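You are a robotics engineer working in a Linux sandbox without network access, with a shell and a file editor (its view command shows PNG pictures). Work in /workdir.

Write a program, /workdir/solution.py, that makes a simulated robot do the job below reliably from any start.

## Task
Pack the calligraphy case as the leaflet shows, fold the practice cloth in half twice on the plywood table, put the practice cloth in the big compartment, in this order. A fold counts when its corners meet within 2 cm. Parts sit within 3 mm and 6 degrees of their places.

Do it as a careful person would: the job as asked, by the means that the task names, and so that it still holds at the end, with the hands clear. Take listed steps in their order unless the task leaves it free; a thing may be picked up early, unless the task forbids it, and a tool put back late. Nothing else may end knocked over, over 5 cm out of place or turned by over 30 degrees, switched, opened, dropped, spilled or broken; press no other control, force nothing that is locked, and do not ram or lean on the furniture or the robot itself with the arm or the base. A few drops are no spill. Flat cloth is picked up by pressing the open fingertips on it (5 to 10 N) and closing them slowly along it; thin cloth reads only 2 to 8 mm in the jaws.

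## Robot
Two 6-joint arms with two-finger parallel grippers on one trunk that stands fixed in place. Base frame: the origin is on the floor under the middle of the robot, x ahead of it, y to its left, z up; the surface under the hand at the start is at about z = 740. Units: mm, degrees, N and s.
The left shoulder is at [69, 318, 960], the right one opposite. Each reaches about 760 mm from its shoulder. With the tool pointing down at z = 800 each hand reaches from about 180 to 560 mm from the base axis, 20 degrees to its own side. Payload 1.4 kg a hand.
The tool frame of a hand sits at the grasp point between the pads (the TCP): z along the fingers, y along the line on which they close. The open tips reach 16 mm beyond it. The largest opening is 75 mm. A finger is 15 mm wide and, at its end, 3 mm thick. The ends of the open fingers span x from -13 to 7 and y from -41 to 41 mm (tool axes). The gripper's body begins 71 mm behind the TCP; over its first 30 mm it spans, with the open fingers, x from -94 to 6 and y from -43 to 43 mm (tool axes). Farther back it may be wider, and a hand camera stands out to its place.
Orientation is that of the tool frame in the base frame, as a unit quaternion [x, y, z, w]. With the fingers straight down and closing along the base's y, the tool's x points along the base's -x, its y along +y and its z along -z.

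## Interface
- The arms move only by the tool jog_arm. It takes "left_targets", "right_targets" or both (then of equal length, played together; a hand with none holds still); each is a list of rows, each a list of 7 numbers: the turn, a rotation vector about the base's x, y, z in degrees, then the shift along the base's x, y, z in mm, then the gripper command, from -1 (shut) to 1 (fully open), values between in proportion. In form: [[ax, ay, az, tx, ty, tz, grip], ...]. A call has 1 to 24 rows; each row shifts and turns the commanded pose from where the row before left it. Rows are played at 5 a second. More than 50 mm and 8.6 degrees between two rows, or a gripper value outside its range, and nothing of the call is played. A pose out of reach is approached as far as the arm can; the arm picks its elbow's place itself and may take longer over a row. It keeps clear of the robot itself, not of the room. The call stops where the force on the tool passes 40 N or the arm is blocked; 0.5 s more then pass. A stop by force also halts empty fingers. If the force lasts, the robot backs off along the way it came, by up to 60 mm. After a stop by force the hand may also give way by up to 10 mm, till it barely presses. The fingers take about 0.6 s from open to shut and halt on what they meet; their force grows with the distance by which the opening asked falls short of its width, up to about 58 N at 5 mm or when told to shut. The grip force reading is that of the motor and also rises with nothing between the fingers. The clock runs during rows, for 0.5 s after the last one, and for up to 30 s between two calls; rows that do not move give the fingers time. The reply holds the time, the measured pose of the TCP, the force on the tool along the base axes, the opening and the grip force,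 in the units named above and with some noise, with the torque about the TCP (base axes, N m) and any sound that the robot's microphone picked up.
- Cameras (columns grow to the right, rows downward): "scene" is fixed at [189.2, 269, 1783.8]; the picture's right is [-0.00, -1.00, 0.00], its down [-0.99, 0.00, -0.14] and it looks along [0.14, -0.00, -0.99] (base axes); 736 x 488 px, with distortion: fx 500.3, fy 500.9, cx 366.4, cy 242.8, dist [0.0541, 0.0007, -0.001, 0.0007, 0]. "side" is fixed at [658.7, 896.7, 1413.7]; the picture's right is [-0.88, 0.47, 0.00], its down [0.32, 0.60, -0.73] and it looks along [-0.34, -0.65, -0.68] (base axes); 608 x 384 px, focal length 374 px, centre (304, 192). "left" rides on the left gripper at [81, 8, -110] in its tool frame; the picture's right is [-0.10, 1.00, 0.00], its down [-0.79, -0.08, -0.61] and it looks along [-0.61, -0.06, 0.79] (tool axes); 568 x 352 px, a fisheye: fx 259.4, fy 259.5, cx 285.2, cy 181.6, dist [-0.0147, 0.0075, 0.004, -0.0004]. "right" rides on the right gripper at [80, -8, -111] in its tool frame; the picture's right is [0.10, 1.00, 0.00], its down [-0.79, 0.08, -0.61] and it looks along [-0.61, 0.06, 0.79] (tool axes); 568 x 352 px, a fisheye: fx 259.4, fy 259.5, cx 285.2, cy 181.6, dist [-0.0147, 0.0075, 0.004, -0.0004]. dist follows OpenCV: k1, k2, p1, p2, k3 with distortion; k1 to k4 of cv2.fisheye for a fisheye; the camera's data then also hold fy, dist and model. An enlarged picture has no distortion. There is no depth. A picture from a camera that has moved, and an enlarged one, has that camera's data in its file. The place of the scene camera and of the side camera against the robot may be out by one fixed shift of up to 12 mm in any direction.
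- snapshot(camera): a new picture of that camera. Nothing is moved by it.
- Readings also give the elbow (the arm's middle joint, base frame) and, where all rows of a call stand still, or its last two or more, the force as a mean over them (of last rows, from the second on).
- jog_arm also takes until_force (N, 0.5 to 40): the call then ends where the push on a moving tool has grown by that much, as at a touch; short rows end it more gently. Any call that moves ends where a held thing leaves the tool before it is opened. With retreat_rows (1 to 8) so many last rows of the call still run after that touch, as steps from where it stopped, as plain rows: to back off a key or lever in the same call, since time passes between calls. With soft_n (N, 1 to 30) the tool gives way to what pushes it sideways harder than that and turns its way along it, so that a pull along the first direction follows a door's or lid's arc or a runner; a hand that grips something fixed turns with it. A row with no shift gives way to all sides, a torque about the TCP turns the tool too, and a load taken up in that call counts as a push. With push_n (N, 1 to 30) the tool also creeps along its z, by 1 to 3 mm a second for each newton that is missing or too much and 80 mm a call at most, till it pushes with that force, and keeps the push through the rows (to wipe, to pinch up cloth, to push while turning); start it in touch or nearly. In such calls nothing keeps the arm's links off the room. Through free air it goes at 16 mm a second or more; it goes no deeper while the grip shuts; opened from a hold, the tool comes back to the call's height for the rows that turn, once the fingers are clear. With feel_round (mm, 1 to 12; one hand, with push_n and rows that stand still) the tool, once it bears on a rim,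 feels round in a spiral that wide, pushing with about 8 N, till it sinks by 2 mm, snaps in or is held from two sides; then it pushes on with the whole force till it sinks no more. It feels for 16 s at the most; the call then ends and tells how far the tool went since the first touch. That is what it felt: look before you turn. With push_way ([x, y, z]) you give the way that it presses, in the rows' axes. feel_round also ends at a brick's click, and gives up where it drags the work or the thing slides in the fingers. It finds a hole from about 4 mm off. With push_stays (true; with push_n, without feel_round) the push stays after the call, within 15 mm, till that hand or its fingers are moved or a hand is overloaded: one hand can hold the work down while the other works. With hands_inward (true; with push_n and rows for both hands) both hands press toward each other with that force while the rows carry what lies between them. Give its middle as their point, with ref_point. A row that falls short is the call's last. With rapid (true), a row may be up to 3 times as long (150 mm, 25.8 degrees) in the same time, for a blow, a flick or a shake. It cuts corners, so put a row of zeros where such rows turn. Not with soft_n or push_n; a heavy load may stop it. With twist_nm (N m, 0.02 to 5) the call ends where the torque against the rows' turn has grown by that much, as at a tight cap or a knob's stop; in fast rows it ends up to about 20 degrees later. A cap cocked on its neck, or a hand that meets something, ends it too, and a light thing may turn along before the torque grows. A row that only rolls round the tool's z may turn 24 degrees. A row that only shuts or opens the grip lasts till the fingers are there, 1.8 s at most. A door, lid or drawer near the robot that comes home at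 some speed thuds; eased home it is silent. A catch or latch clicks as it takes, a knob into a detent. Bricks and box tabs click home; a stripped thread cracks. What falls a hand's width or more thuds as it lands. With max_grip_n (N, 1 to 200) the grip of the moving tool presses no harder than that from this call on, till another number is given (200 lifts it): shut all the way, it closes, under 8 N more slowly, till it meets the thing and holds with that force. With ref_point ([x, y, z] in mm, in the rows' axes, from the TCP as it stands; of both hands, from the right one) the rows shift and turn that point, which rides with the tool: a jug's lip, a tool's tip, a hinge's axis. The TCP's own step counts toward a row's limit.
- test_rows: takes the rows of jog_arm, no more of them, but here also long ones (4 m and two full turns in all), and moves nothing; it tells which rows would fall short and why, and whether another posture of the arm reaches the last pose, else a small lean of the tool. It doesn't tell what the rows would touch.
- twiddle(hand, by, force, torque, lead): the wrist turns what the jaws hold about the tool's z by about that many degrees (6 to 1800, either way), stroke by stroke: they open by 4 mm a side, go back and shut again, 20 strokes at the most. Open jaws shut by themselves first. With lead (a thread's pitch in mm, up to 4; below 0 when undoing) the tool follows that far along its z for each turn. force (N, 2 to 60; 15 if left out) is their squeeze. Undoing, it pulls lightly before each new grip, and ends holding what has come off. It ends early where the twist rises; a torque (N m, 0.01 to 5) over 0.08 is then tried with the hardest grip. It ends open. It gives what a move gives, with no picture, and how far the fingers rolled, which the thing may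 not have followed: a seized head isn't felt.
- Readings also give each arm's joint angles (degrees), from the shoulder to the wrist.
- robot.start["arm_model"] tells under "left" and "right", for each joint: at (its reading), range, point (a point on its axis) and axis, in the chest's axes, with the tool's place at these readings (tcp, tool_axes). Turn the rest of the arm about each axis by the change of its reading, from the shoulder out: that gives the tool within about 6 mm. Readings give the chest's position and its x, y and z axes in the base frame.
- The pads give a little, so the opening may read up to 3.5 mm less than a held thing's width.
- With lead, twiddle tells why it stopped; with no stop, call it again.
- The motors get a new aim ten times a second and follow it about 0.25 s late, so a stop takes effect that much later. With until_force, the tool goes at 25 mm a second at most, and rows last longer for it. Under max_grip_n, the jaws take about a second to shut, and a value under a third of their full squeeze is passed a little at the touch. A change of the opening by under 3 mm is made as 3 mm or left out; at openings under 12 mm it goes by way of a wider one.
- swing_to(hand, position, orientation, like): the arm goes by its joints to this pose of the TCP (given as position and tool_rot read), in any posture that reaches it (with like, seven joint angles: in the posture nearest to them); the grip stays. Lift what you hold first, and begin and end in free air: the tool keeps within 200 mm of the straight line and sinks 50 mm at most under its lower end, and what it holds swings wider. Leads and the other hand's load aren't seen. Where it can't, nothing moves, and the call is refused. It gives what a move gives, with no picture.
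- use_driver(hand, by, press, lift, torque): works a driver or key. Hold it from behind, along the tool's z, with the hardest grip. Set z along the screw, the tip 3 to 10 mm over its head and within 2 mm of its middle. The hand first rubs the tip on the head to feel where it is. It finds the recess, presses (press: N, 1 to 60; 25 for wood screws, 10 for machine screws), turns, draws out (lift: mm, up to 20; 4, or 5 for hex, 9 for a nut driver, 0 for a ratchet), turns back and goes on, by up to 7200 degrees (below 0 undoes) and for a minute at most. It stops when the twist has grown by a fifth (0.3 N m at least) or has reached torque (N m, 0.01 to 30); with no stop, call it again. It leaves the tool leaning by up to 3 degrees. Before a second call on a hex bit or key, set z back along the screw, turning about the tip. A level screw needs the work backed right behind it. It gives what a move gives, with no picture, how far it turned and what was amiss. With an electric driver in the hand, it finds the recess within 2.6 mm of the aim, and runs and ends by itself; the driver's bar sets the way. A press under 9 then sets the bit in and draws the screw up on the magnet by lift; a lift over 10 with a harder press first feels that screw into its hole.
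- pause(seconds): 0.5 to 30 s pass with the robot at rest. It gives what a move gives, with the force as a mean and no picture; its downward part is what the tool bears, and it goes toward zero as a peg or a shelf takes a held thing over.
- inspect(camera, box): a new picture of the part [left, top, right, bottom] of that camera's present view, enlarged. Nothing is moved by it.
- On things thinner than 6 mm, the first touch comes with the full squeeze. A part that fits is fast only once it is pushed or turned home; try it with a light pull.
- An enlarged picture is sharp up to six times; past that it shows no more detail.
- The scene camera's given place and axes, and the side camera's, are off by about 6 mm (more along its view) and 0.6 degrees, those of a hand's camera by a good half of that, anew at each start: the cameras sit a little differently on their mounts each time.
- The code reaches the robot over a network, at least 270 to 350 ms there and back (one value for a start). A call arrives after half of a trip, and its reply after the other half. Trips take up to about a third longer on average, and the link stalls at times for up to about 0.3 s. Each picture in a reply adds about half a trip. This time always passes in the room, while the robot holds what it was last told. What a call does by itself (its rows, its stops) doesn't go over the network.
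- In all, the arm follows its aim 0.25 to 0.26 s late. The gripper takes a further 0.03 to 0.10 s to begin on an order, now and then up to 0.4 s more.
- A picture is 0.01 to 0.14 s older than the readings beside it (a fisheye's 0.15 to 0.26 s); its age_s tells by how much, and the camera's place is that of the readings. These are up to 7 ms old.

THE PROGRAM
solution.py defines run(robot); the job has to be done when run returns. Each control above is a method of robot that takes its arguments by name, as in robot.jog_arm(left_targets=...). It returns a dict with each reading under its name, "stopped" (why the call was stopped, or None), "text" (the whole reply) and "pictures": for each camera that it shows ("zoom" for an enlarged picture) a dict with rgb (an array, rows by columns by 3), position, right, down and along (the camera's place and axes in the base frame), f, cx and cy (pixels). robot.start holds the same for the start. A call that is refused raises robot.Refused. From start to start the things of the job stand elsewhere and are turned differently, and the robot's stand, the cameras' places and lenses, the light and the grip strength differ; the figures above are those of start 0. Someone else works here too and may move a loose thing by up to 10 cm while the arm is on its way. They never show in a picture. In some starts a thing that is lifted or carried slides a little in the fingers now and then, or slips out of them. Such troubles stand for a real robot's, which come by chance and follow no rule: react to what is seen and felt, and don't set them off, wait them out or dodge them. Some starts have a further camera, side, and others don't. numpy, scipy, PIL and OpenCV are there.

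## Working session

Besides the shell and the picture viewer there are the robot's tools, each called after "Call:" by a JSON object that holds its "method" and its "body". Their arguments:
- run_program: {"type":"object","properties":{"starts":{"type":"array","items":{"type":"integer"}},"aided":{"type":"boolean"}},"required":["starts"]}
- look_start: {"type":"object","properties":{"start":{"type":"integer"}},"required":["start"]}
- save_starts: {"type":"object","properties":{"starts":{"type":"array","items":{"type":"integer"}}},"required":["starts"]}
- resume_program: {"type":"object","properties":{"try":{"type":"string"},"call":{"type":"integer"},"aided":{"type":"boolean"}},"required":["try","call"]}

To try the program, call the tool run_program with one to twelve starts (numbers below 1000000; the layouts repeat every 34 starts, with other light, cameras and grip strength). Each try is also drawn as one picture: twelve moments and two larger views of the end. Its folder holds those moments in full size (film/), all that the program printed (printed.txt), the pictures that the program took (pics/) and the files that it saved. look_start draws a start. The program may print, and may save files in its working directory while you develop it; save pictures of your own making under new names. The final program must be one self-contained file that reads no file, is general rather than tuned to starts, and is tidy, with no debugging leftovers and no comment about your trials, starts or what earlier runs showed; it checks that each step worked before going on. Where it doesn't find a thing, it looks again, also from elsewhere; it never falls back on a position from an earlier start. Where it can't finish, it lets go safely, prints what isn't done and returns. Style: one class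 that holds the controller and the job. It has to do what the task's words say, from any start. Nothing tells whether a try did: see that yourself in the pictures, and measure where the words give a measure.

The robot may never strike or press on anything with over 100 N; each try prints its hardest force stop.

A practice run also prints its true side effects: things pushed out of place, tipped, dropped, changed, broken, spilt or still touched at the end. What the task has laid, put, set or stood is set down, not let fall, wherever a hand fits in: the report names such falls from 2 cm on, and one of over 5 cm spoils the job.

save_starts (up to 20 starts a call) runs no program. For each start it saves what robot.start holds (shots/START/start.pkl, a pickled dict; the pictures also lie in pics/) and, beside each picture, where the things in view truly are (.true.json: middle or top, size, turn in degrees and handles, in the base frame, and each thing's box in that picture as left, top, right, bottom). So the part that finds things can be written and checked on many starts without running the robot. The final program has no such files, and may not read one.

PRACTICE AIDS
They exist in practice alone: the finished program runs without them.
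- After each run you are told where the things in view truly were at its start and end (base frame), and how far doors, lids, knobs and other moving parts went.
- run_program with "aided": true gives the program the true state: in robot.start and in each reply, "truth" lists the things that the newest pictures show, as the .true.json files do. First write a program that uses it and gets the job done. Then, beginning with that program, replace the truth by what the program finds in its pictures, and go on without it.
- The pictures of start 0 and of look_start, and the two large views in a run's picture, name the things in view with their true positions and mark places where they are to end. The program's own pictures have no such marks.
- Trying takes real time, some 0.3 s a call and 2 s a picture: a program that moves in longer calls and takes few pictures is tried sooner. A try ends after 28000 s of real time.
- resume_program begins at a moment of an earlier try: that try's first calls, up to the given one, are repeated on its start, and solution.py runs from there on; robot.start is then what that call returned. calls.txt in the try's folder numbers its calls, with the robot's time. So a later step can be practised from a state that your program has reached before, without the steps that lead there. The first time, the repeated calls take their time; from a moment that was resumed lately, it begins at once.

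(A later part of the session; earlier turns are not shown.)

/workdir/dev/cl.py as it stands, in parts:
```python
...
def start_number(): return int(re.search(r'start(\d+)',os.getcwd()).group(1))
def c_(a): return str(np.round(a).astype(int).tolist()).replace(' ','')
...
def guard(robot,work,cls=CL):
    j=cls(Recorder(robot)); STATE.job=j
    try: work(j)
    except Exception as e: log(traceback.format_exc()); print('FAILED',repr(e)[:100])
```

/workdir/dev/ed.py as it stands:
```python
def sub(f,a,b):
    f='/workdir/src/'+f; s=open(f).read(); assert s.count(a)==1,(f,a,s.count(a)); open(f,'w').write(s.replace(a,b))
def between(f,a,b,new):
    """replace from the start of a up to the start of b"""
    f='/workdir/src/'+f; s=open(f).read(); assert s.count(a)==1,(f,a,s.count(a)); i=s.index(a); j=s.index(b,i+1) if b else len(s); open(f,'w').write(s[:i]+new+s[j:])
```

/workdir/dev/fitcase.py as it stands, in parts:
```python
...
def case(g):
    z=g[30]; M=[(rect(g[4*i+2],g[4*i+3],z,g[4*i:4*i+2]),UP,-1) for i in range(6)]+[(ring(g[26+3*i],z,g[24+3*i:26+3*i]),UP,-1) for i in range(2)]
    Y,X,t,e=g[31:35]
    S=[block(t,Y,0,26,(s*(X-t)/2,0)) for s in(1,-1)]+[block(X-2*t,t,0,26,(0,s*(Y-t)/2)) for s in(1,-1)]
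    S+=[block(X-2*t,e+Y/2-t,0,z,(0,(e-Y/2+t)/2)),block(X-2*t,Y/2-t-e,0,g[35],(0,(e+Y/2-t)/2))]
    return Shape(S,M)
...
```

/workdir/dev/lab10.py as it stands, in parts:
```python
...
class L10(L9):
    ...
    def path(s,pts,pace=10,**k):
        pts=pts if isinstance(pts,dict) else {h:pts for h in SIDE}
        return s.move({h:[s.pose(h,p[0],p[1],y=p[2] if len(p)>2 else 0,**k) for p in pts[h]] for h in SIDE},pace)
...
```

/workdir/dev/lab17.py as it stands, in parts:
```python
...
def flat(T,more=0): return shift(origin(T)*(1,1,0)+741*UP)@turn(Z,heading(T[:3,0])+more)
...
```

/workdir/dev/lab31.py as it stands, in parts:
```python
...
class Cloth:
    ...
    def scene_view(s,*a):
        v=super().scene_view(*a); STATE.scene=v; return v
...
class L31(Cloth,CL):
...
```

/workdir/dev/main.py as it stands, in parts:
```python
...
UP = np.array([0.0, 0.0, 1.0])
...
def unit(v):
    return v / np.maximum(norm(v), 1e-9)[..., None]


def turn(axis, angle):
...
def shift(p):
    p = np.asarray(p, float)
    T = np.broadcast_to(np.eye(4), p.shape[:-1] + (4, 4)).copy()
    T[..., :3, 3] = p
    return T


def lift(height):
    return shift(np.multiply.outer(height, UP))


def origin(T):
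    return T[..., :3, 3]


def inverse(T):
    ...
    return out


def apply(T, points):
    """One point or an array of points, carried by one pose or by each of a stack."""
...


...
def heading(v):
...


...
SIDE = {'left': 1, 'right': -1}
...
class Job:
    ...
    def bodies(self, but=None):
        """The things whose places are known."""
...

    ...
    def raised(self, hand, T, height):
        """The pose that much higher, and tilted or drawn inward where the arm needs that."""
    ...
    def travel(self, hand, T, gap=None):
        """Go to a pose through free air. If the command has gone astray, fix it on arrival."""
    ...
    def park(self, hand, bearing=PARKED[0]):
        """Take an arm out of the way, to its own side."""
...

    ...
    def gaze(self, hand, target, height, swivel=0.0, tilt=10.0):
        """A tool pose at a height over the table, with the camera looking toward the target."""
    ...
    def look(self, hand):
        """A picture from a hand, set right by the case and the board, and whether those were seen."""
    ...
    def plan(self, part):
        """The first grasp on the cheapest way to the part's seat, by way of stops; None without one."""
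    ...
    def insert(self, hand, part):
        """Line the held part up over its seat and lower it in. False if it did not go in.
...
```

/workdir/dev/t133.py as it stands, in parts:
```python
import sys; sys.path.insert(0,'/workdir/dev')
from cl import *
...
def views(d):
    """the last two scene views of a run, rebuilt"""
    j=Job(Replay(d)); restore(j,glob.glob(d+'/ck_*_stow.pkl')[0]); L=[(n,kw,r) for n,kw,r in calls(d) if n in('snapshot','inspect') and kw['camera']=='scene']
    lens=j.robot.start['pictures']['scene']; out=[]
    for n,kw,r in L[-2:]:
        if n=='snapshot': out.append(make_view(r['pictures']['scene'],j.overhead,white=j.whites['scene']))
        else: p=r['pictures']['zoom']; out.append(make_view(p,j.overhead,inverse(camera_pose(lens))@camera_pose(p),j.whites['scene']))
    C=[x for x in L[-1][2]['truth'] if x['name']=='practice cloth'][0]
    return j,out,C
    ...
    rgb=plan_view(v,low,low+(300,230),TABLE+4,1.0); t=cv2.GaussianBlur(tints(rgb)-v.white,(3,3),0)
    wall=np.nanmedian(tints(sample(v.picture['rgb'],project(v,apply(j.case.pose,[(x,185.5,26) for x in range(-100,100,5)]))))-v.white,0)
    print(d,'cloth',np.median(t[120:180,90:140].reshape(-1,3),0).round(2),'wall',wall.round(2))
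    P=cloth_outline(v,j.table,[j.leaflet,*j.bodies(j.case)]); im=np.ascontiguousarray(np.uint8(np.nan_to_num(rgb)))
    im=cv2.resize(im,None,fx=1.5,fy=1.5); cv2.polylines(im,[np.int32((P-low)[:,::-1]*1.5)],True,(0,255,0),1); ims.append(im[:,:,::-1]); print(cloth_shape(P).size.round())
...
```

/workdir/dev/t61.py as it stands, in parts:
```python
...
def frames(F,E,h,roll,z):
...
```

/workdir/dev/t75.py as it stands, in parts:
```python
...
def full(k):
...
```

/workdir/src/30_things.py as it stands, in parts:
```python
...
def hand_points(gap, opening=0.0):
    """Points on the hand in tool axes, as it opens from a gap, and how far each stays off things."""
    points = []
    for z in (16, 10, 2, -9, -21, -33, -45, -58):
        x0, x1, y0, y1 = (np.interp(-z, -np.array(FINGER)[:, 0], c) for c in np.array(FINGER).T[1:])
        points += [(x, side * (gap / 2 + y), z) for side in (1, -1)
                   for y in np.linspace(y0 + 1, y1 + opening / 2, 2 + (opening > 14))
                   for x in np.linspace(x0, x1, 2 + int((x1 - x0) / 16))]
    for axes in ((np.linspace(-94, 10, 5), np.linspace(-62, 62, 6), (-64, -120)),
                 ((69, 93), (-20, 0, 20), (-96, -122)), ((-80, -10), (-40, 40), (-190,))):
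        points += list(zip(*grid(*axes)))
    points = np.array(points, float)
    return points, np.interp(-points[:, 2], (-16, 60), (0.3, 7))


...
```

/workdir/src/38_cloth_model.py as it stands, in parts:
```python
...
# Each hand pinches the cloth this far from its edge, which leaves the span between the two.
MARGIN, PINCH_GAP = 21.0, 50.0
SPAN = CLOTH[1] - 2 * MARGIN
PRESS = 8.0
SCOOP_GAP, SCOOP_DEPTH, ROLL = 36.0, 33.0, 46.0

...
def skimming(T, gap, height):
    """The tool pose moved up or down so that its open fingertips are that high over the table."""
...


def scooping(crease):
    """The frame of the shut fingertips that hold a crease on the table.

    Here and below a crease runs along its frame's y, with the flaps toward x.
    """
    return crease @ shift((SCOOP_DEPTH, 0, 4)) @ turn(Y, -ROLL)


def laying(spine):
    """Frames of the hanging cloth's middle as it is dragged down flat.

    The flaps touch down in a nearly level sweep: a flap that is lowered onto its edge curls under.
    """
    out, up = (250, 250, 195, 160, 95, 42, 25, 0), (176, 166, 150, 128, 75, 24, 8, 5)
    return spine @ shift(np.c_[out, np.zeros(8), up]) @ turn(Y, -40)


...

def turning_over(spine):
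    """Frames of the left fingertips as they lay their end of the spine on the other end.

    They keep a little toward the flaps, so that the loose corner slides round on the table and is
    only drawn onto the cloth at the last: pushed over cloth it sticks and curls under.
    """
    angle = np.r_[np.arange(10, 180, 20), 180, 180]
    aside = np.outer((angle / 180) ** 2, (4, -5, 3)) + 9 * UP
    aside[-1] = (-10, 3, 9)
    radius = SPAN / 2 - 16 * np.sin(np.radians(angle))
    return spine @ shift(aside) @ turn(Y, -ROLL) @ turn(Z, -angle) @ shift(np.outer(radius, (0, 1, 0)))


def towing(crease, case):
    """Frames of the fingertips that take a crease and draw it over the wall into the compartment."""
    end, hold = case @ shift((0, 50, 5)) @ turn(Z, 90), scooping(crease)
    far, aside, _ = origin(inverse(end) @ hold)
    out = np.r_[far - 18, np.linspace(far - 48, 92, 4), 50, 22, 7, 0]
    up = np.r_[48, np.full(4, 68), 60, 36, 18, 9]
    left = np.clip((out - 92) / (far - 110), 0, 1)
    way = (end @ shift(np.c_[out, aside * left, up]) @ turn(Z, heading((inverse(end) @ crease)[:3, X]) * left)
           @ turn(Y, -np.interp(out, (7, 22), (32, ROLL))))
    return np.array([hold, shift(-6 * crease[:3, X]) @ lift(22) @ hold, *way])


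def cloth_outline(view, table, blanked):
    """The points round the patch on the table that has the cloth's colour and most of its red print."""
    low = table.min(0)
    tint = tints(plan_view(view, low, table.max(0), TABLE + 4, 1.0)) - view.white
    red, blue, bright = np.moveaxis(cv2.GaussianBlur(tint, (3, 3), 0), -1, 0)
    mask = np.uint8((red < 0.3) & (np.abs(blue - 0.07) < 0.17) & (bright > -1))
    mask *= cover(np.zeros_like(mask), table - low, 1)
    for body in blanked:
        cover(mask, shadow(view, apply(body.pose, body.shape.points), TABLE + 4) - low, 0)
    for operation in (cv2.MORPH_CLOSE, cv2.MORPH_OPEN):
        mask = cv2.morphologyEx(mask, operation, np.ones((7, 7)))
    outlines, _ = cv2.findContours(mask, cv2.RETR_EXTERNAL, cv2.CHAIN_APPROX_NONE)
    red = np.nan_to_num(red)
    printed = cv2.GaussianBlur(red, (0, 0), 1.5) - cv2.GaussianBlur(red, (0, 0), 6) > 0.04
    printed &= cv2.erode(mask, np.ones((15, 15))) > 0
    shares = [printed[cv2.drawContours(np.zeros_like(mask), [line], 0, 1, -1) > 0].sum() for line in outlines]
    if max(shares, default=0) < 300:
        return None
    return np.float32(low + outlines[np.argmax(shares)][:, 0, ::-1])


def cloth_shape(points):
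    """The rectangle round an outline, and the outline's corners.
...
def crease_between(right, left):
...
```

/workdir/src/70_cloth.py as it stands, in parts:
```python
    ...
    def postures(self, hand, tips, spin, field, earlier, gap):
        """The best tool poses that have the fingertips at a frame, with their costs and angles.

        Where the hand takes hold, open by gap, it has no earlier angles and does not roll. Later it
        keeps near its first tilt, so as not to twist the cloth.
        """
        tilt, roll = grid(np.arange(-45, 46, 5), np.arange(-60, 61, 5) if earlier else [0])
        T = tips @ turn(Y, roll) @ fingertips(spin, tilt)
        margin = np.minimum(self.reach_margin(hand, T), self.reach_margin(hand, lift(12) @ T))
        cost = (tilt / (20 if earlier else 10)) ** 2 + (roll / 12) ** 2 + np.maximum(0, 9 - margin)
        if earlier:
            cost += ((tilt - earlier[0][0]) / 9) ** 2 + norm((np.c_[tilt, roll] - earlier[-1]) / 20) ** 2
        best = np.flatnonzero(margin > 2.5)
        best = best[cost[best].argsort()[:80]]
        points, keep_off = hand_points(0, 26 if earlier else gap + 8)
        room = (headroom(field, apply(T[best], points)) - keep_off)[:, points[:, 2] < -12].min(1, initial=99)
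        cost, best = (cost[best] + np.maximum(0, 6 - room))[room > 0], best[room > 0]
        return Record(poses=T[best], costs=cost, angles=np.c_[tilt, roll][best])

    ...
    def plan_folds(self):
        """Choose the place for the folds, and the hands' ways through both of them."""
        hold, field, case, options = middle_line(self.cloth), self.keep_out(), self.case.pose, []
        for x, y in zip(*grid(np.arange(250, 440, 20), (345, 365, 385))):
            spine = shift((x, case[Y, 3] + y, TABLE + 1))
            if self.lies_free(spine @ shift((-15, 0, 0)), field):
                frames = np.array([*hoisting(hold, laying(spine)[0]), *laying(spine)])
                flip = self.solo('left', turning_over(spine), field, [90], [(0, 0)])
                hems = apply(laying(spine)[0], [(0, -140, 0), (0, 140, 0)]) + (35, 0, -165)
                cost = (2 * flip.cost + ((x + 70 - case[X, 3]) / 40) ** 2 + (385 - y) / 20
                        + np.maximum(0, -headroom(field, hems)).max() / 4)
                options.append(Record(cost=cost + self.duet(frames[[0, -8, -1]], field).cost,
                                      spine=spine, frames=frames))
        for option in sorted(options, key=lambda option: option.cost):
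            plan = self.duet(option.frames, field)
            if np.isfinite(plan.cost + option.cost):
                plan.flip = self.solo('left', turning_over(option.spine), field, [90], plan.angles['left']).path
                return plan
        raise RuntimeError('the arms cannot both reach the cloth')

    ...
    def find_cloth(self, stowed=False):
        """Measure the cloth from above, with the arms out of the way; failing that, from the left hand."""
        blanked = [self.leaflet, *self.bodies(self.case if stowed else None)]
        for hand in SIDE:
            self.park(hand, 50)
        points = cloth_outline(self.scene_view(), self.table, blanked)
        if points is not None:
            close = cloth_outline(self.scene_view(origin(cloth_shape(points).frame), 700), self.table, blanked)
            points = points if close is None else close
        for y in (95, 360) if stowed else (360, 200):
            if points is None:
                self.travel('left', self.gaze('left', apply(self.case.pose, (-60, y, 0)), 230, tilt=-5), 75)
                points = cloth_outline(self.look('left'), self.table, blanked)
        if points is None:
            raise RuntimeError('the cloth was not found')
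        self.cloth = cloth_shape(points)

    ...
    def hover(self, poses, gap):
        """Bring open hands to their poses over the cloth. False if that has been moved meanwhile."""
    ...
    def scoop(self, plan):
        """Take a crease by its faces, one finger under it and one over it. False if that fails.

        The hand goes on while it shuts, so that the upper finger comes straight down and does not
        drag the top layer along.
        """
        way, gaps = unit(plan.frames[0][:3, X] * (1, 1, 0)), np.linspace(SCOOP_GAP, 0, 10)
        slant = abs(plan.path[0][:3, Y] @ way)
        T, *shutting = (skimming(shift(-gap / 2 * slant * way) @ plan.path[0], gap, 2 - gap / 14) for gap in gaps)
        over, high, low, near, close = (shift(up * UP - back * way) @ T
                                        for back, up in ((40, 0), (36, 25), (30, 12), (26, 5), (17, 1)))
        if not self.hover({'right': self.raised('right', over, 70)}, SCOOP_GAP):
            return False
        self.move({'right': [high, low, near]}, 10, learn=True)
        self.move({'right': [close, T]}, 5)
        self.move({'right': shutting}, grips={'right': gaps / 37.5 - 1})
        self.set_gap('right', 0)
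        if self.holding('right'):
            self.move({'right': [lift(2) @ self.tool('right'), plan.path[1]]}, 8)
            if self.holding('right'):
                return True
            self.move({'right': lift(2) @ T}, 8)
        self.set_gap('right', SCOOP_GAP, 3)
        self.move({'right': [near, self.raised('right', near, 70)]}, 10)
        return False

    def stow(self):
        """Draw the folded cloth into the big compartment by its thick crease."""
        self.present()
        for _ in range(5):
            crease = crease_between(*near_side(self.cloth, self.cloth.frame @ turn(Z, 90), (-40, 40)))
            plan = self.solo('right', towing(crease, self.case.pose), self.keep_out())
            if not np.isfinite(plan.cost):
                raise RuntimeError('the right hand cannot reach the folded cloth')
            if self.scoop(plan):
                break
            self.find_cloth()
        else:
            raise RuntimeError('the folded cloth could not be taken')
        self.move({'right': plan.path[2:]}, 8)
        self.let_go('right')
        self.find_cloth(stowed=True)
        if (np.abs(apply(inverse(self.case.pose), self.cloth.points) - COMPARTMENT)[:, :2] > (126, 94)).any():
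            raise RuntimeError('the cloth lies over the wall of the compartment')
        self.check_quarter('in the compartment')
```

```bash
cd /workdir && cat > dev/e200.py <<'EOF'
import sys; sys.path.insert(0,'/workdir/dev')
from ed import *
f='30_things.py'
sub(f,"""    for axes in ((np.linspace(-94, 10, 5), np.linspace(-62, 62, 6), (-64, -120)),
                 ((69, 93), (-20, 0, 20), (-96, -122)), ((-80, -10), (-40, 40), (-190,))):
""","""    xs, ys = np.linspace(-94, 10, 5), np.linspace(-1, 1, 6)
    for axes in ((xs, max(47, (gap + opening) / 2 + 24.5) * ys, (-70,)), (xs, 62 * ys, (-120,)),
                 ((69, 93), (-20, 0, 20), (-96, -122)), ((-80, -10), (-40, 40), (-190,))):
""")
f='38_cloth_model.py'
sub(f,"MARGIN, PINCH_GAP = 21.0, 50.0","MARGIN, PINCH_GAP = 20.0, 50.0")
sub(f,"SCOOP_GAP, SCOOP_DEPTH, ROLL = 36.0, 33.0, 46.0","SCOOP_GAP, SCOOP_DEPTH, SCOOP_ROLL = 40.0, 18.0, 60.0")
between(f,"def scooping(crease):","def laying(spine)","")
sub(f,'''    """Frames of the hanging cloth's middle as it is dragged down flat.

    The flaps touch down''','''    """Frames of the hanging cloth's middle as it is dragged down flat.

    Here and below a crease runs along its frame's y, with the flaps toward x.
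    The flaps touch down''')
between(f,"def turning_over(spine):","def cloth_outline(",'''def turning_over(spine):
    """Frames of the left fingertips as they lay their end of the spine on the other end.

    They keep a little toward the flaps, so that the loose corner slides round on the table and is
    only drawn onto the cloth at the last: pushed over cloth it sticks and curls under. They also
    twist, which keeps the two layers that they hold from fanning out.
    """
    angle = np.r_[np.arange(10, 180, 20), 180, 180]
    aside = np.outer((angle / 180) ** 2, (0, -8, 3)) + 9 * UP
    aside[-1] = (-14, 0, 9)
    radius = SPAN / 2 - 16 * np.sin(np.radians(angle))
    return (spine @ shift(aside) @ turn(Y, -46) @ turn(Z, -angle) @ shift(np.outer(radius, (0, 1, 0)))
            @ turn(X, TWIST * np.minimum(angle / 90, 1)))


def towing(crease, case, depth):
    """Frames of the fingertips that take a crease that deep and draw it over the wall into the compartment."""
    end, hold = case @ shift((0, 22 + depth, 5)) @ turn(Z, 90), crease @ shift((depth, 0, 6)) @ turn(Y, -SCOOP_ROLL)
    far, aside, _ = origin(inverse(end) @ hold)
    out = np.r_[far - 18, np.linspace(far - 48, 96, 4), 52, 22, 7, 0]
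    up = np.r_[48, np.full(4, 68), 60, 36, 18, 9]
    left = np.clip((out - 96) / (far - 114), 0, 1)
    way = (end @ shift(np.c_[out, aside * left, up]) @ turn(Z, heading((inverse(end) @ crease)[:3, X]) * left)
           @ turn(Y, -np.interp(out, (7, 22, far - 48, far), (32, 46, 46, SCOOP_ROLL))))
    return np.array([hold, shift(-6 * crease[:3, X]) @ lift(22) @ hold, *way])


''')
sub(f,"PRESS = 8.0\n","PRESS, TWIST = 8.0, 22.0\n")
f='70_cloth.py'
sub(f,"apply(T[best], points)) - keep_off)[:","apply(T[best], points)) - 0.55 * keep_off)[:")
sub(f,"(345, 365, 385)","(345, 365, 375, 385)")
sub(f,"+ (385 - y) / 20\n","+ (385 - y) / 20 + 30 * (y < 360)\n")
between(f,"        way, gaps = unit(plan.frames[0]","        if not self.hover({'right': self.raised('right', over",'''        way, gaps = unit(plan.frames[0][:3, X] * (1, 1, 0)), np.linspace(SCOOP_GAP, 0, 10)
        slant, heights = abs(plan.path[0][:3, Y] @ way), np.interp(gaps, (0, 14, SCOOP_GAP), (5, 1, 0))
        T, *shutting = (skimming(shift(-gap / 2 * slant * way) @ plan.path[0], gap, height)
                        for gap, height in zip(gaps, heights))
        over, high, low, near, close = (shift(up * UP - back * way) @ T
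                                        for back, up in ((24, 0), (20, 25), (16, 12), (12, 5), (6, 1)))
''')
sub(f,"""        for _ in range(5):
            crease = crease_between(*near_side""","""        for deeper in (0, 3, 6, 9, 9):
            crease = crease_between(*near_side""")
sub(f,"towing(crease, self.case.pose)","towing(crease, self.case.pose, SCOOP_DEPTH + deeper)")
EOF
python dev/e200.py && python dev/build.py && cat dev/trace_.py | head -80; python dev/t133.py 056_start42 2>&1 | tail -8
```

```text
"""dev only: logging of the part handling"""
from rig import *
import rig
def tru(name):
    t=STATE.truth if isinstance(STATE.truth,list) else STATE.truth.get('things',[]) if STATE.truth else []
    key={'beige brush':'beige writing brush','brown brush':'brown writing brush','paperweight':'brass paperweight','paste pot':'seal paste pot','ink stone':'ink stone','pot cover':'paste pot cover','stone cover':'ink stone cover','seal':'stone seal','ink bottle':'black ink bottle'}.get(name)
    return [(x['centre'],x['yaw'],x['tilt']) for x in t if x['name']==key]
def pose(T): return 'None' if T is None else f'{origin(T).round(1)} yaw {heading(T[:3,0]):.1f} lean {angle_between(T[:3,2],UP):.1f}'
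def save(view,bodies,tag,others=(),scale=2):
    os.makedirs('ov',exist_ok=True); cv2.imwrite(f'ov/{STATE.n:04d}_{tag}.jpg',draw(view,[b for b in bodies if b.pose is not None],scale,others),[cv2.IMWRITE_JPEG_QUALITY,88])
def rec(r,part,view,spot,reach,field,others,expected=None):
    log('recognise',part.name,f'merit {r.merit:.2f}',[(round(float(f.edges),2),round(float(f.colour),2)) for f in r.fits[:5]],pose(r.pose),'moved',None if expected is None else (origin(r.pose)-origin(expected)).round(1),'true',tru(part.name))
    if expected is not None: save(view,[part],'rec',others)
after(M,'recognise',rec)
def planned(r,s,part): 
    if r is None: return log('PLAN none',part.name)
    T=part.pose@r.entry.pose; log('PLAN',part.name,r.hand,'grasp',origin(r.grasp.pose).round(1),'cost',r.grasp.cost,round(r.cost),'' if r.entry is r.grasp else 'ASKEW %s'%untwist(inverse(r.grasp.pose)@r.entry.pose).round(),'tool',origin(T).round(),'tilt',round(angle_between(T[:3,2],-UP)),'q',true_links(r.hand,T,s.arms[r.hand].errors).round())
after(Job,'plan',planned)
after(Job,'destination',lambda r,s,part,plan:log('dest',pose(inverse(s.case.pose)@r[0]),r[1]))
after(Job,'pick',lambda r,s,part,plan:log('PICK',part.name,r,'gap',s.arms[plan.hand].gap))
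def pre_hold(s,hand,view,resting=False): return s.arms[hand].hold,time.process_time()
def held(r,p,s,hand,view,resting=False):
    arm=s.arms[hand]; part=arm.held; d=untwist(arm.hold@inverse(p[0])); d[3:]=origin(arm.hold)-origin(p[0])
    txt=''
    if hand=='right' and not resting:
        f=s.misfit(part,part.pose); txt=f'beside {f.beside:.2f} above {f.above:.1f} off {untwist(inverse(f.seat)@part.pose)}'
    log('hold',hand,r,LAST.fit.count,LAST.fit.share,'change',d,txt,'cpu',round(time.process_time()-p[1],2),'true',tru(part.name),'est',pose(part.pose)); save(view,[part,s.case,s.board],'hold',s.bodies(part))
after(Job,'measure_hold',held,pre_hold)
after(Job,'insert',lambda r,s,hand,part:log('INSERT',part.name,r))
def packed(r,s,part):
    f=s.misfit(part,part.pose); log('PACKED',part.name,f'beside {f.beside:.2f} above {f.above:.2f}')
after(Job,'pack',packed)
after(Job,'set_gap',lambda r,s,hand,gap,*a,**k:log('gap',hand,gap,'->',s.arms[hand].gap))
after(Job,'survey',lambda r,s:log('SURVEY',[(p.name,None if p.pose is None else origin(p.pose).round().tolist()) for p in s.parts if not p.packed]))
def guarded(robot,fn):
    robot=Recorder(robot); job=STATE.job=Job(robot)
    try: fn(job)
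    except Exception as e:
        log(traceback.format_exc()); print('FAILED',repr(e)[:200],'at call',STATE.n)
after(Job,'aim',lambda r,s,hand,part,seat:log('aim mm',(r[0]*r[1])[[1,3,4,5]]))
def checkpoint(job,tag):
    d={k:v for k,v in vars(job).items() if k!='robot'}; pickle.dump((d,job.robot.start),open(f'ck_{STATE.n}_{tag}.pkl','wb'))
def restore(job,f):
    d,start=pickle.load(open(f,'rb')); new=make_parts()
    for p,o in zip(new,d['parts']): p.pose,p.packed=o.pose,o.packed
    for k,shape in (('case',CASE),('board',BOARD),('rails',RAILS),('leaflet',LEAFLET),('trunk',TRUNK)): d[k].shape=shape
    d['parts']=new; vars(job).update(d); job.robot.start=start
after(Job,'plan_rake',lambda r,s,part:log('RAKE',part.name,r[0],origin(r[1][0]).round(),origin(r[1][-1]).round(),'tilt',round(angle_between(r[1][0][:3,2],-UP))))
             ~~~~~~^^^^^^^^^^^^^^^^^^^^^^^^^
  File "/workdir/dev/main.py", line 340, in sample
    return cv2.remap(image, uv[..., 0], uv[..., 1], cv2.INTER_LINEAR,
           ~~~~~~~~~^^^^^^^^^^^^^^^^^^^^^^^^^^^^^^^^^^^^^^^^^^^^^^^^^
                     borderMode=cv2.BORDER_REPLICATE)
                     ^^^^^^^^^^^^^^^^^^^^^^^^^^^^^^^^
cv2.error: OpenCV(4.12.0) /io/opencv/modules/imgproc/src/imgwarp.cpp:1713: error: (-215:Assertion failed) dst.cols < SHRT_MAX && dst.rows < SHRT_MAX && src.cols < SHRT_MAX && src.rows < SHRT_MAX in function 'remap'
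```

```bash
cd /workdir && sed -i 's/apply(j.case.pose,\[(x,185.5,26) for x in range(-100,100,5)\]))))-v.white,0)/apply(j.case.pose,[(x,185.5,26) for x in range(-100,100,5)]))[None]))[0]-v.white,0)/' dev/t133.py && python dev/t133.py 056_start42 056_start130 055_start77 054_start41 2>&1 | tail -12
```

```text
  File "/workdir/dev/t133.py", line 17, in <module>
    rgb=plan_view(v,low,low+(300,230),TABLE+4,1.0); t=cv2.GaussianBlur(tints(rgb)-v.white,(3,3),0)
  File "/workdir/dev/main.py", line 480, in plan_view
    colour = sample(view.picture['rgb'], uv).astype(np.float32) + 1
             ~~~~~~^^^^^^^^^^^^^^^^^^^^^^^^^
  File "/workdir/dev/main.py", line 340, in sample
    return cv2.remap(image, uv[..., 0], uv[..., 1], cv2.INTER_LINEAR,
           ~~~~~~~~~^^^^^^^^^^^^^^^^^^^^^^^^^^^^^^^^^^^^^^^^^^^^^^^^^
                     borderMode=cv2.BORDER_REPLICATE)
                     ^^^^^^^^^^^^^^^^^^^^^^^^^^^^^^^^
cv2.error: OpenCV(4.12.0) /io/opencv/modules/imgproc/src/imgwarp.cpp:1713: error: (-215:Assertion failed) dst.cols < SHRT_MAX && dst.rows < SHRT_MAX && src.cols < SHRT_MAX && src.rows < SHRT_MAX in function 'remap'
```

```bash
cd /workdir && cat dev/rig.py; ls runs/056_start42 runs/056_start42/pics | head -60
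```

```text
"""dev only: recording proxy, replay, tracing, drawing"""
import os
os.environ['OMP_NUM_THREADS']=os.environ['OPENBLAS_NUM_THREADS']='1'
import sys,pickle,time,copy,functools,traceback,numpy as np,cv2
sys.path.insert(0,'/workdir/dev')
import main as M
from main import *
np.set_printoptions(precision=2,suppress=True,linewidth=220)
def pack(r):
    r=dict(r); r['pictures']={k:{**p,'rgb':cv2.imencode('.png',p['rgb'],[cv2.IMWRITE_PNG_COMPRESSION,1])[1]} for k,p in (r.get('pictures') or {}).items()}; return r
def unpack(r):
    r=dict(r); r['pictures']={k:{**p,'rgb':cv2.imdecode(p['rgb'],1)} for k,p in (r.get('pictures') or {}).items()}; return r
STATE=Record(f=None,n=0,t=0,truth={},depth=0,job=None)
def log(*a):
    print(f'[{STATE.n:3d} {STATE.t:5.0f}]'+' '*STATE.depth,*a,file=STATE.f or sys.stdout,flush=True)
def seen(r):
    STATE.t=r.get('time_s',STATE.t)
    if r.get('truth'): STATE.truth=r['truth']
class Recorder:
    def __init__(s,robot):
        s.robot=robot; s.start=robot.start; s.Refused=robot.Refused; s.f=open('calls.pkl','wb'); pickle.dump(('start',{},pack(s.start)),s.f); STATE.f=open('log.txt','w'); seen(s.start)
    def __getattr__(s,name):
        def call(**kw):
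            try: r=getattr(s.robot,name)(**kw)
            except s.Refused as e:
                log('REFUSED',name,e); pickle.dump((name,kw,str(e)),s.f); s.f.flush(); raise
            STATE.n+=1; seen(r); pickle.dump((name,kw,pack(r)),s.f); s.f.flush()
            if r.get('stopped') or 'out of reach' in r.get('text',''): log('STOP',name,r['text'][:300].replace('\n',' | '))
            return r
        return call
def calls(d):
    f=open(d+'/calls.pkl','rb'); out=[]
    while True:
        try: out.append(pickle.load(f))
        except (EOFError,pickle.UnpicklingError): return out
class Done(BaseException): pass
class Replay:
    class Refused(Exception): pass
    def __init__(s,d,until=None): s.c=calls(d); s.start=unpack(s.c[0][2]); s.k=0; s.until=until; STATE.n=0; seen(s.start)
    def __getattr__(s,name):
        def call(**kw):
            s.k+=1
            if s.k>=len(s.c) or s.c[s.k][0]!=name or (s.until and STATE.n>=s.until): raise Done(s.k,name)
            r=s.c[s.k][2]
            if isinstance(r,str): raise s.Refused(r)
            STATE.n+=1; seen(r); return unpack(r)
        return call
def after(owner,name,fn,before=None):
    old=getattr(owner,name); static=isinstance(getattr(owner,'__dict__',{}).get(name),staticmethod)
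    @functools.wraps(old)
    def new(*a,**k):
        pre=before(*a,**k) if before else None
        r=old(*a,**k)
        try: fn(r,*a,**k) if not before else fn(r,pre,*a,**k)
        except Exception: log('trace error',traceback.format_exc())
        return r
    setattr(owner,name,staticmethod(new) if static else new)
def draw(view,bodies,scale=1,others=(),colour=(0,255,0)):
    im=cv2.resize(view.picture['rgb'][:,:,::-1],None,fx=scale,fy=scale,interpolation=cv2.INTER_CUBIC)
    for b in bodies:
        for u in outline(view,b,3/scale,[*bodies,*others]).uv: cv2.circle(im,tuple(int(round(x*16)) for x in (u+.5)*scale-.5),8,colour,-1,cv2.LINE_AA,4)
    return im
LAST=Record(fit=None,n=0)
def keep(r,*a,**k): LAST.fit=r; LAST.n+=1
after(M,'align',keep)
def pre(s,hand,view,*a,**k): LAST.n=0; return view.carrier.pose,time.process_time(),np.sqrt(np.diag(s.tool_doubt(hand)[1]))
after(Job,'localise',lambda r,p,s,hand,view,*a,**k:log('localise',hand,r,'tries',LAST.n,LAST.fit.count,LAST.fit.share,'corr',untwist(inverse(p[0])@view.carrier.pose),'sd',p[2],'cpu',round(time.process_time()-p[1],2)),pre)
after(Job,'find_mount',lambda r,s,hand,*a:log('mount',hand,r,origin(s.arms[hand].mount),untwist(inverse(s.arms[hand].given_mount)@s.arms[hand].mount)))
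after(Job,'find_furniture',lambda r,s:log('case',untwist(s.case.pose),'board',untwist(s.board.pose),LAST.fit.share,'cam',untwist(inverse(camera_pose(s.robot.start['pictures']['scene']))@s.overhead.pose)))
def moved(r,s,paths,*a,**k):
    for h,p in paths.items():
        T=np.reshape(p,(-1,4,4))[-1]; N=s.tool(h); arm=s.arms[h]
        log('move',h,'' if r else 'STOPPED','to',origin(T).round(1),'err',(origin(N)-origin(T)).round(1),untwist(N@inverse(T))[:3].round(1),'lead',(backward(h,arm.command)-arm.q).round(1),'gap',arm.gap)
after(Job,'move',moved)
class Hybrid:
    """replays a recorded try up to a call, then goes on live"""
    def __init__(s,robot,d,until):
        s.live=Recorder(robot); s.old=Replay(d); s.start=s.old.start; s.until=until; s.Refused=(robot.Refused,Replay.Refused)
    def __getattr__(s,name): return getattr(s.old if STATE.n<s.until else s.live,name)
runs/056_start42:
calls.pkl
calls.txt
ck_81_stow.pkl
film
film.png
log.txt
pics
printed.txt
solution.py
x00_cloth.png
x01_f1row.png
x02_f1row.png
x03_f1row.png
x04_f1row.png
x05_cloth.png
x06_cloth.png
x07_open.png
x08_shut.png
x09_lift.png
x10_cloth.png

runs/056_start42/pics:
000_left.json
000_left.png
000_right.json
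000_right.png
000_scene.json
000_scene.png
000_side.json
000_side.png
003_scene.json
003_scene.png
004_zoom.json
004_zoom.png
005_zoom.json
005_zoom.png
009_right.json
009_right.png
012_right.json
012_right.png
016_right.json
016_right.png
021_left.json
021_left.png
022_left.json
022_left.png
026_left.json
026_left.png
030_left.json
030_left.png
031_left.json
031_left.png
035_left.json
035_left.png
038_left.json
038_left.png
039_left.json
039_left.png
045_scene.json
```

```bash
cd /workdir && sed -i 's/L=\[(n,kw,r) for n,kw,r in calls(d) if/L=[(n,kw,unpack(r)) for n,kw,r in calls(d) if/' dev/t133.py && python dev/t133.py 056_start42 056_start130 055_start77 054_start41 2>&1 | tail -12
```

```text
056_start42 cloth [0.   0.06 0.02] wall [-0.12  0.38 -0.72]
[209. 164.]
056_start130 cloth [-0.02  0.08  0.01] wall [-0.14  0.41 -0.77]
[225. 170.]
055_start77 cloth [-0.    0.07 -0.01] wall [-0.13  0.4  -0.79]
[246. 165.]
054_start41 cloth [-0.01  0.07 -0.01] wall [-0.13  0.4  -0.79]
[213. 167.]
```

View /workdir/view/a.png

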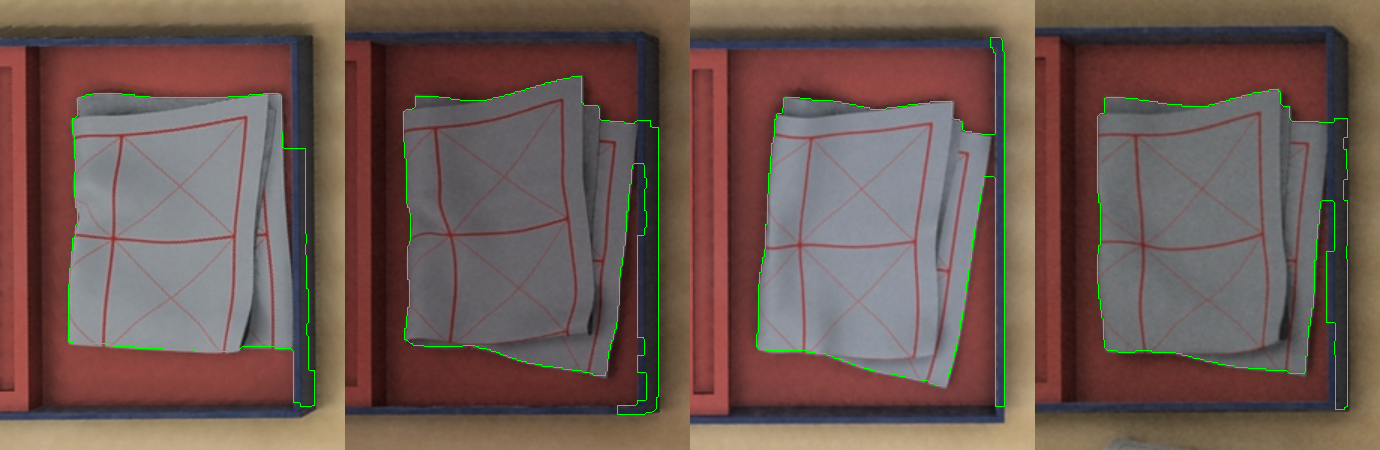

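```bash
cd /workdir && cat > dev/e201.py <<'EOF'
import sys; sys.path.insert(0,'/workdir/dev')
from ed import *
f='38_cloth_model.py'
sub(f,'''def cloth_outline(view, table, blanked):
    """The points round the patch on the table that has the cloth's colour and most of its red print."""''','''def cloth_outline(view, table, blanked, grain):
    """The points round the patch on the table that has the cloth's colour and most of its red print.

    Strips that are narrower than the grain do not count.
    """''')
sub(f,"""    for operation in (cv2.MORPH_CLOSE, cv2.MORPH_OPEN):
        mask = cv2.morphologyEx(mask, operation, np.ones((7, 7)))
""","""    for operation, size in ((cv2.MORPH_CLOSE, 7), (cv2.MORPH_OPEN, grain)):
        mask = cv2.morphologyEx(mask, operation, np.ones((size, size)))
""")
f='70_cloth.py'
between(f,"        blanked = [self.leaflet, *self.bodies(self.case if stowed","        if points is None:\n            raise RuntimeError('the cloth was not found')",'''        trace = partial(cloth_outline, table=self.table, grain=21 if stowed else 7,
                        blanked=[self.leaflet, *self.bodies(self.case if stowed else None)])
        for hand in SIDE:
            self.park(hand, 50)
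        points = trace(self.scene_view())
        if points is not None:
            close = trace(self.scene_view(origin(cloth_shape(points).frame), 700))
            points = points if close is None else close
        for y in (95, 360) if stowed else (360, 200):
            if points is None:
                self.travel('left', self.gaze('left', apply(self.case.pose, (-60, y, 0)), 230, tilt=-5), 75)
                points = trace(self.look('left'))
''')
EOF
python dev/e201.py && python dev/build.py && sed -i 's/\[j.leaflet,\*j.bodies(j.case)\])/[j.leaflet,*j.bodies(j.case)],21)/' dev/t133.py && python dev/t133.py 056_start42 056_start130 055_start77 054_start41 2>&1 | tail -12
cat > dev/lab34.py <<'EOF'
from lab31 import *
class L34(L31):
    tries=0
    def pinch(s,*a):
        s.tries+=1
        if s.tries>3: raise RuntimeError('pinch')
        return super().pinch(*a)
TW={17:22,51:30,85:14,43:22,77:30,105:22,37:22,41:30,42:22,81:30,130:22,61:14}
def run(robot):
    M.TWIST=float(TW[start_number()]); log('## V',M.TWIST); guard(robot,work,L34)
EOF
cat solution.py; cat dev/t125.py
```

```text
056_start42 cloth [0.   0.06 0.02] wall [-0.12  0.38 -0.72]
[171. 160.]
056_start130 cloth [-0.02  0.08  0.01] wall [-0.14  0.41 -0.77]
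[193. 170.]
055_start77 cloth [-0.    0.07 -0.01] wall [-0.13  0.4  -0.79]
[186. 157.]
054_start41 cloth [-0.01  0.07 -0.01] wall [-0.13  0.4  -0.79]
[184. 166.]
import sys; sys.path.insert(0,'/workdir/dev')
from lab33 import *
import sys; sys.path.insert(0,'/workdir/dev')
from cl import *
import glob
for s in sys.argv[1:]:
    d=f'runs/054_start{s}'; j=Job(Replay(d)); restore(j,glob.glob(d+'/ck_*_stow.pkl')[0]); c=origin(j.case.pose)
    for p in j.parts: p.pose=None
    F=shift((c[0]+16,c[1]+363,741))@turn(Z,-1.5); u=np.linspace(-1,1,200); P=np.r_[np.c_[u*176,0*u-140],np.c_[0*u+176,u*140],np.c_[-u*176,0*u+140],np.c_[0*u-176,-u*140]]
    j.cloth=cloth_shape(np.float32(apply(F,np.c_[P,0*P[:,0]])[:,:2])); t=time.process_time(); p=j.plan_folds()
    G=inverse(turning_over(p.frames[-1]@turn(Y,40)@lift(-5)))@np.array(p.flip); z=G[:,:3,2]
    print(s,c_(c[:2]),'%.0f'%p.cost,c_(origin(p.frames[-1])[:2]),*[c_(np.array(p.angles[h])[[0,7,-3,-1]].T) for h in SIDE],'flip',c_(np.degrees(np.arcsin(-z[:,1]))[[0,5,-1]]),c_(np.degrees(np.arctan2(z[:,0],-z[:,2]))[[0,5,-1]]),end=' ')
    crease=shift((p.frames[-1][0,3]+68,c[1]+327,741))@turn(Z,90); q=j.solo('right',towing(crease,j.case.pose),j.keep_out()); print('tow %.0f'%q.cost,c_(np.array(q.angles)[[0,1,3,6,-1]].T),'%.1fs'%(time.process_time()-t))
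```

```bash
cd /workdir && sed -i 's/towing(crease,j.case.pose)/towing(crease,j.case.pose,18)/' dev/t125.py && python dev/t125.py 17 43 77 37 41 42 130 61 31 2>&1 | tail -12; printf "import sys; sys.path.insert(0,'/workdir/dev')\nfrom lab34 import *\n" > solution.py
```

```text
43 [346,-281] 7 [330,84] [[-10,-10,-10,-10],[0,0,0,10]] [[5,5,5,5],[0,0,0,0]] flip [10,10,10] [-10,0,15] tow 1 [[0,0,0,0,0],[0,0,0,0,0]] 5.6s
77 [349,-289] 7 [330,96] [[-10,-10,-10,-10],[0,0,0,10]] [[5,5,5,5],[0,0,0,0]] flip [10,10,10] [-10,0,15] tow 1 [[0,0,0,0,0],[0,0,0,0,0]] 5.4s
Traceback (most recent call last):
  File "/workdir/dev/t125.py", line 5, in <module>
    d=f'runs/054_start{s}'; j=Job(Replay(d)); restore(j,glob.glob(d+'/ck_*_stow.pkl')[0]); c=origin(j.case.pose)
                                  ~~~~~~^^^
  File "/workdir/dev/rig.py", line 39, in __init__
    def __init__(s,d,until=None): s.c=calls(d); s.start=unpack(s.c[0][2]); s.k=0; s.until=until; STATE.n=0; seen(s.start)
                                      ~~~~~^^^
  File "/workdir/dev/rig.py", line 32, in calls
    f=open(d+'/calls.pkl','rb'); out=[]
FileNotFoundError: [Errno 2] No such file or directory: 'runs/054_start37/calls.pkl'
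```

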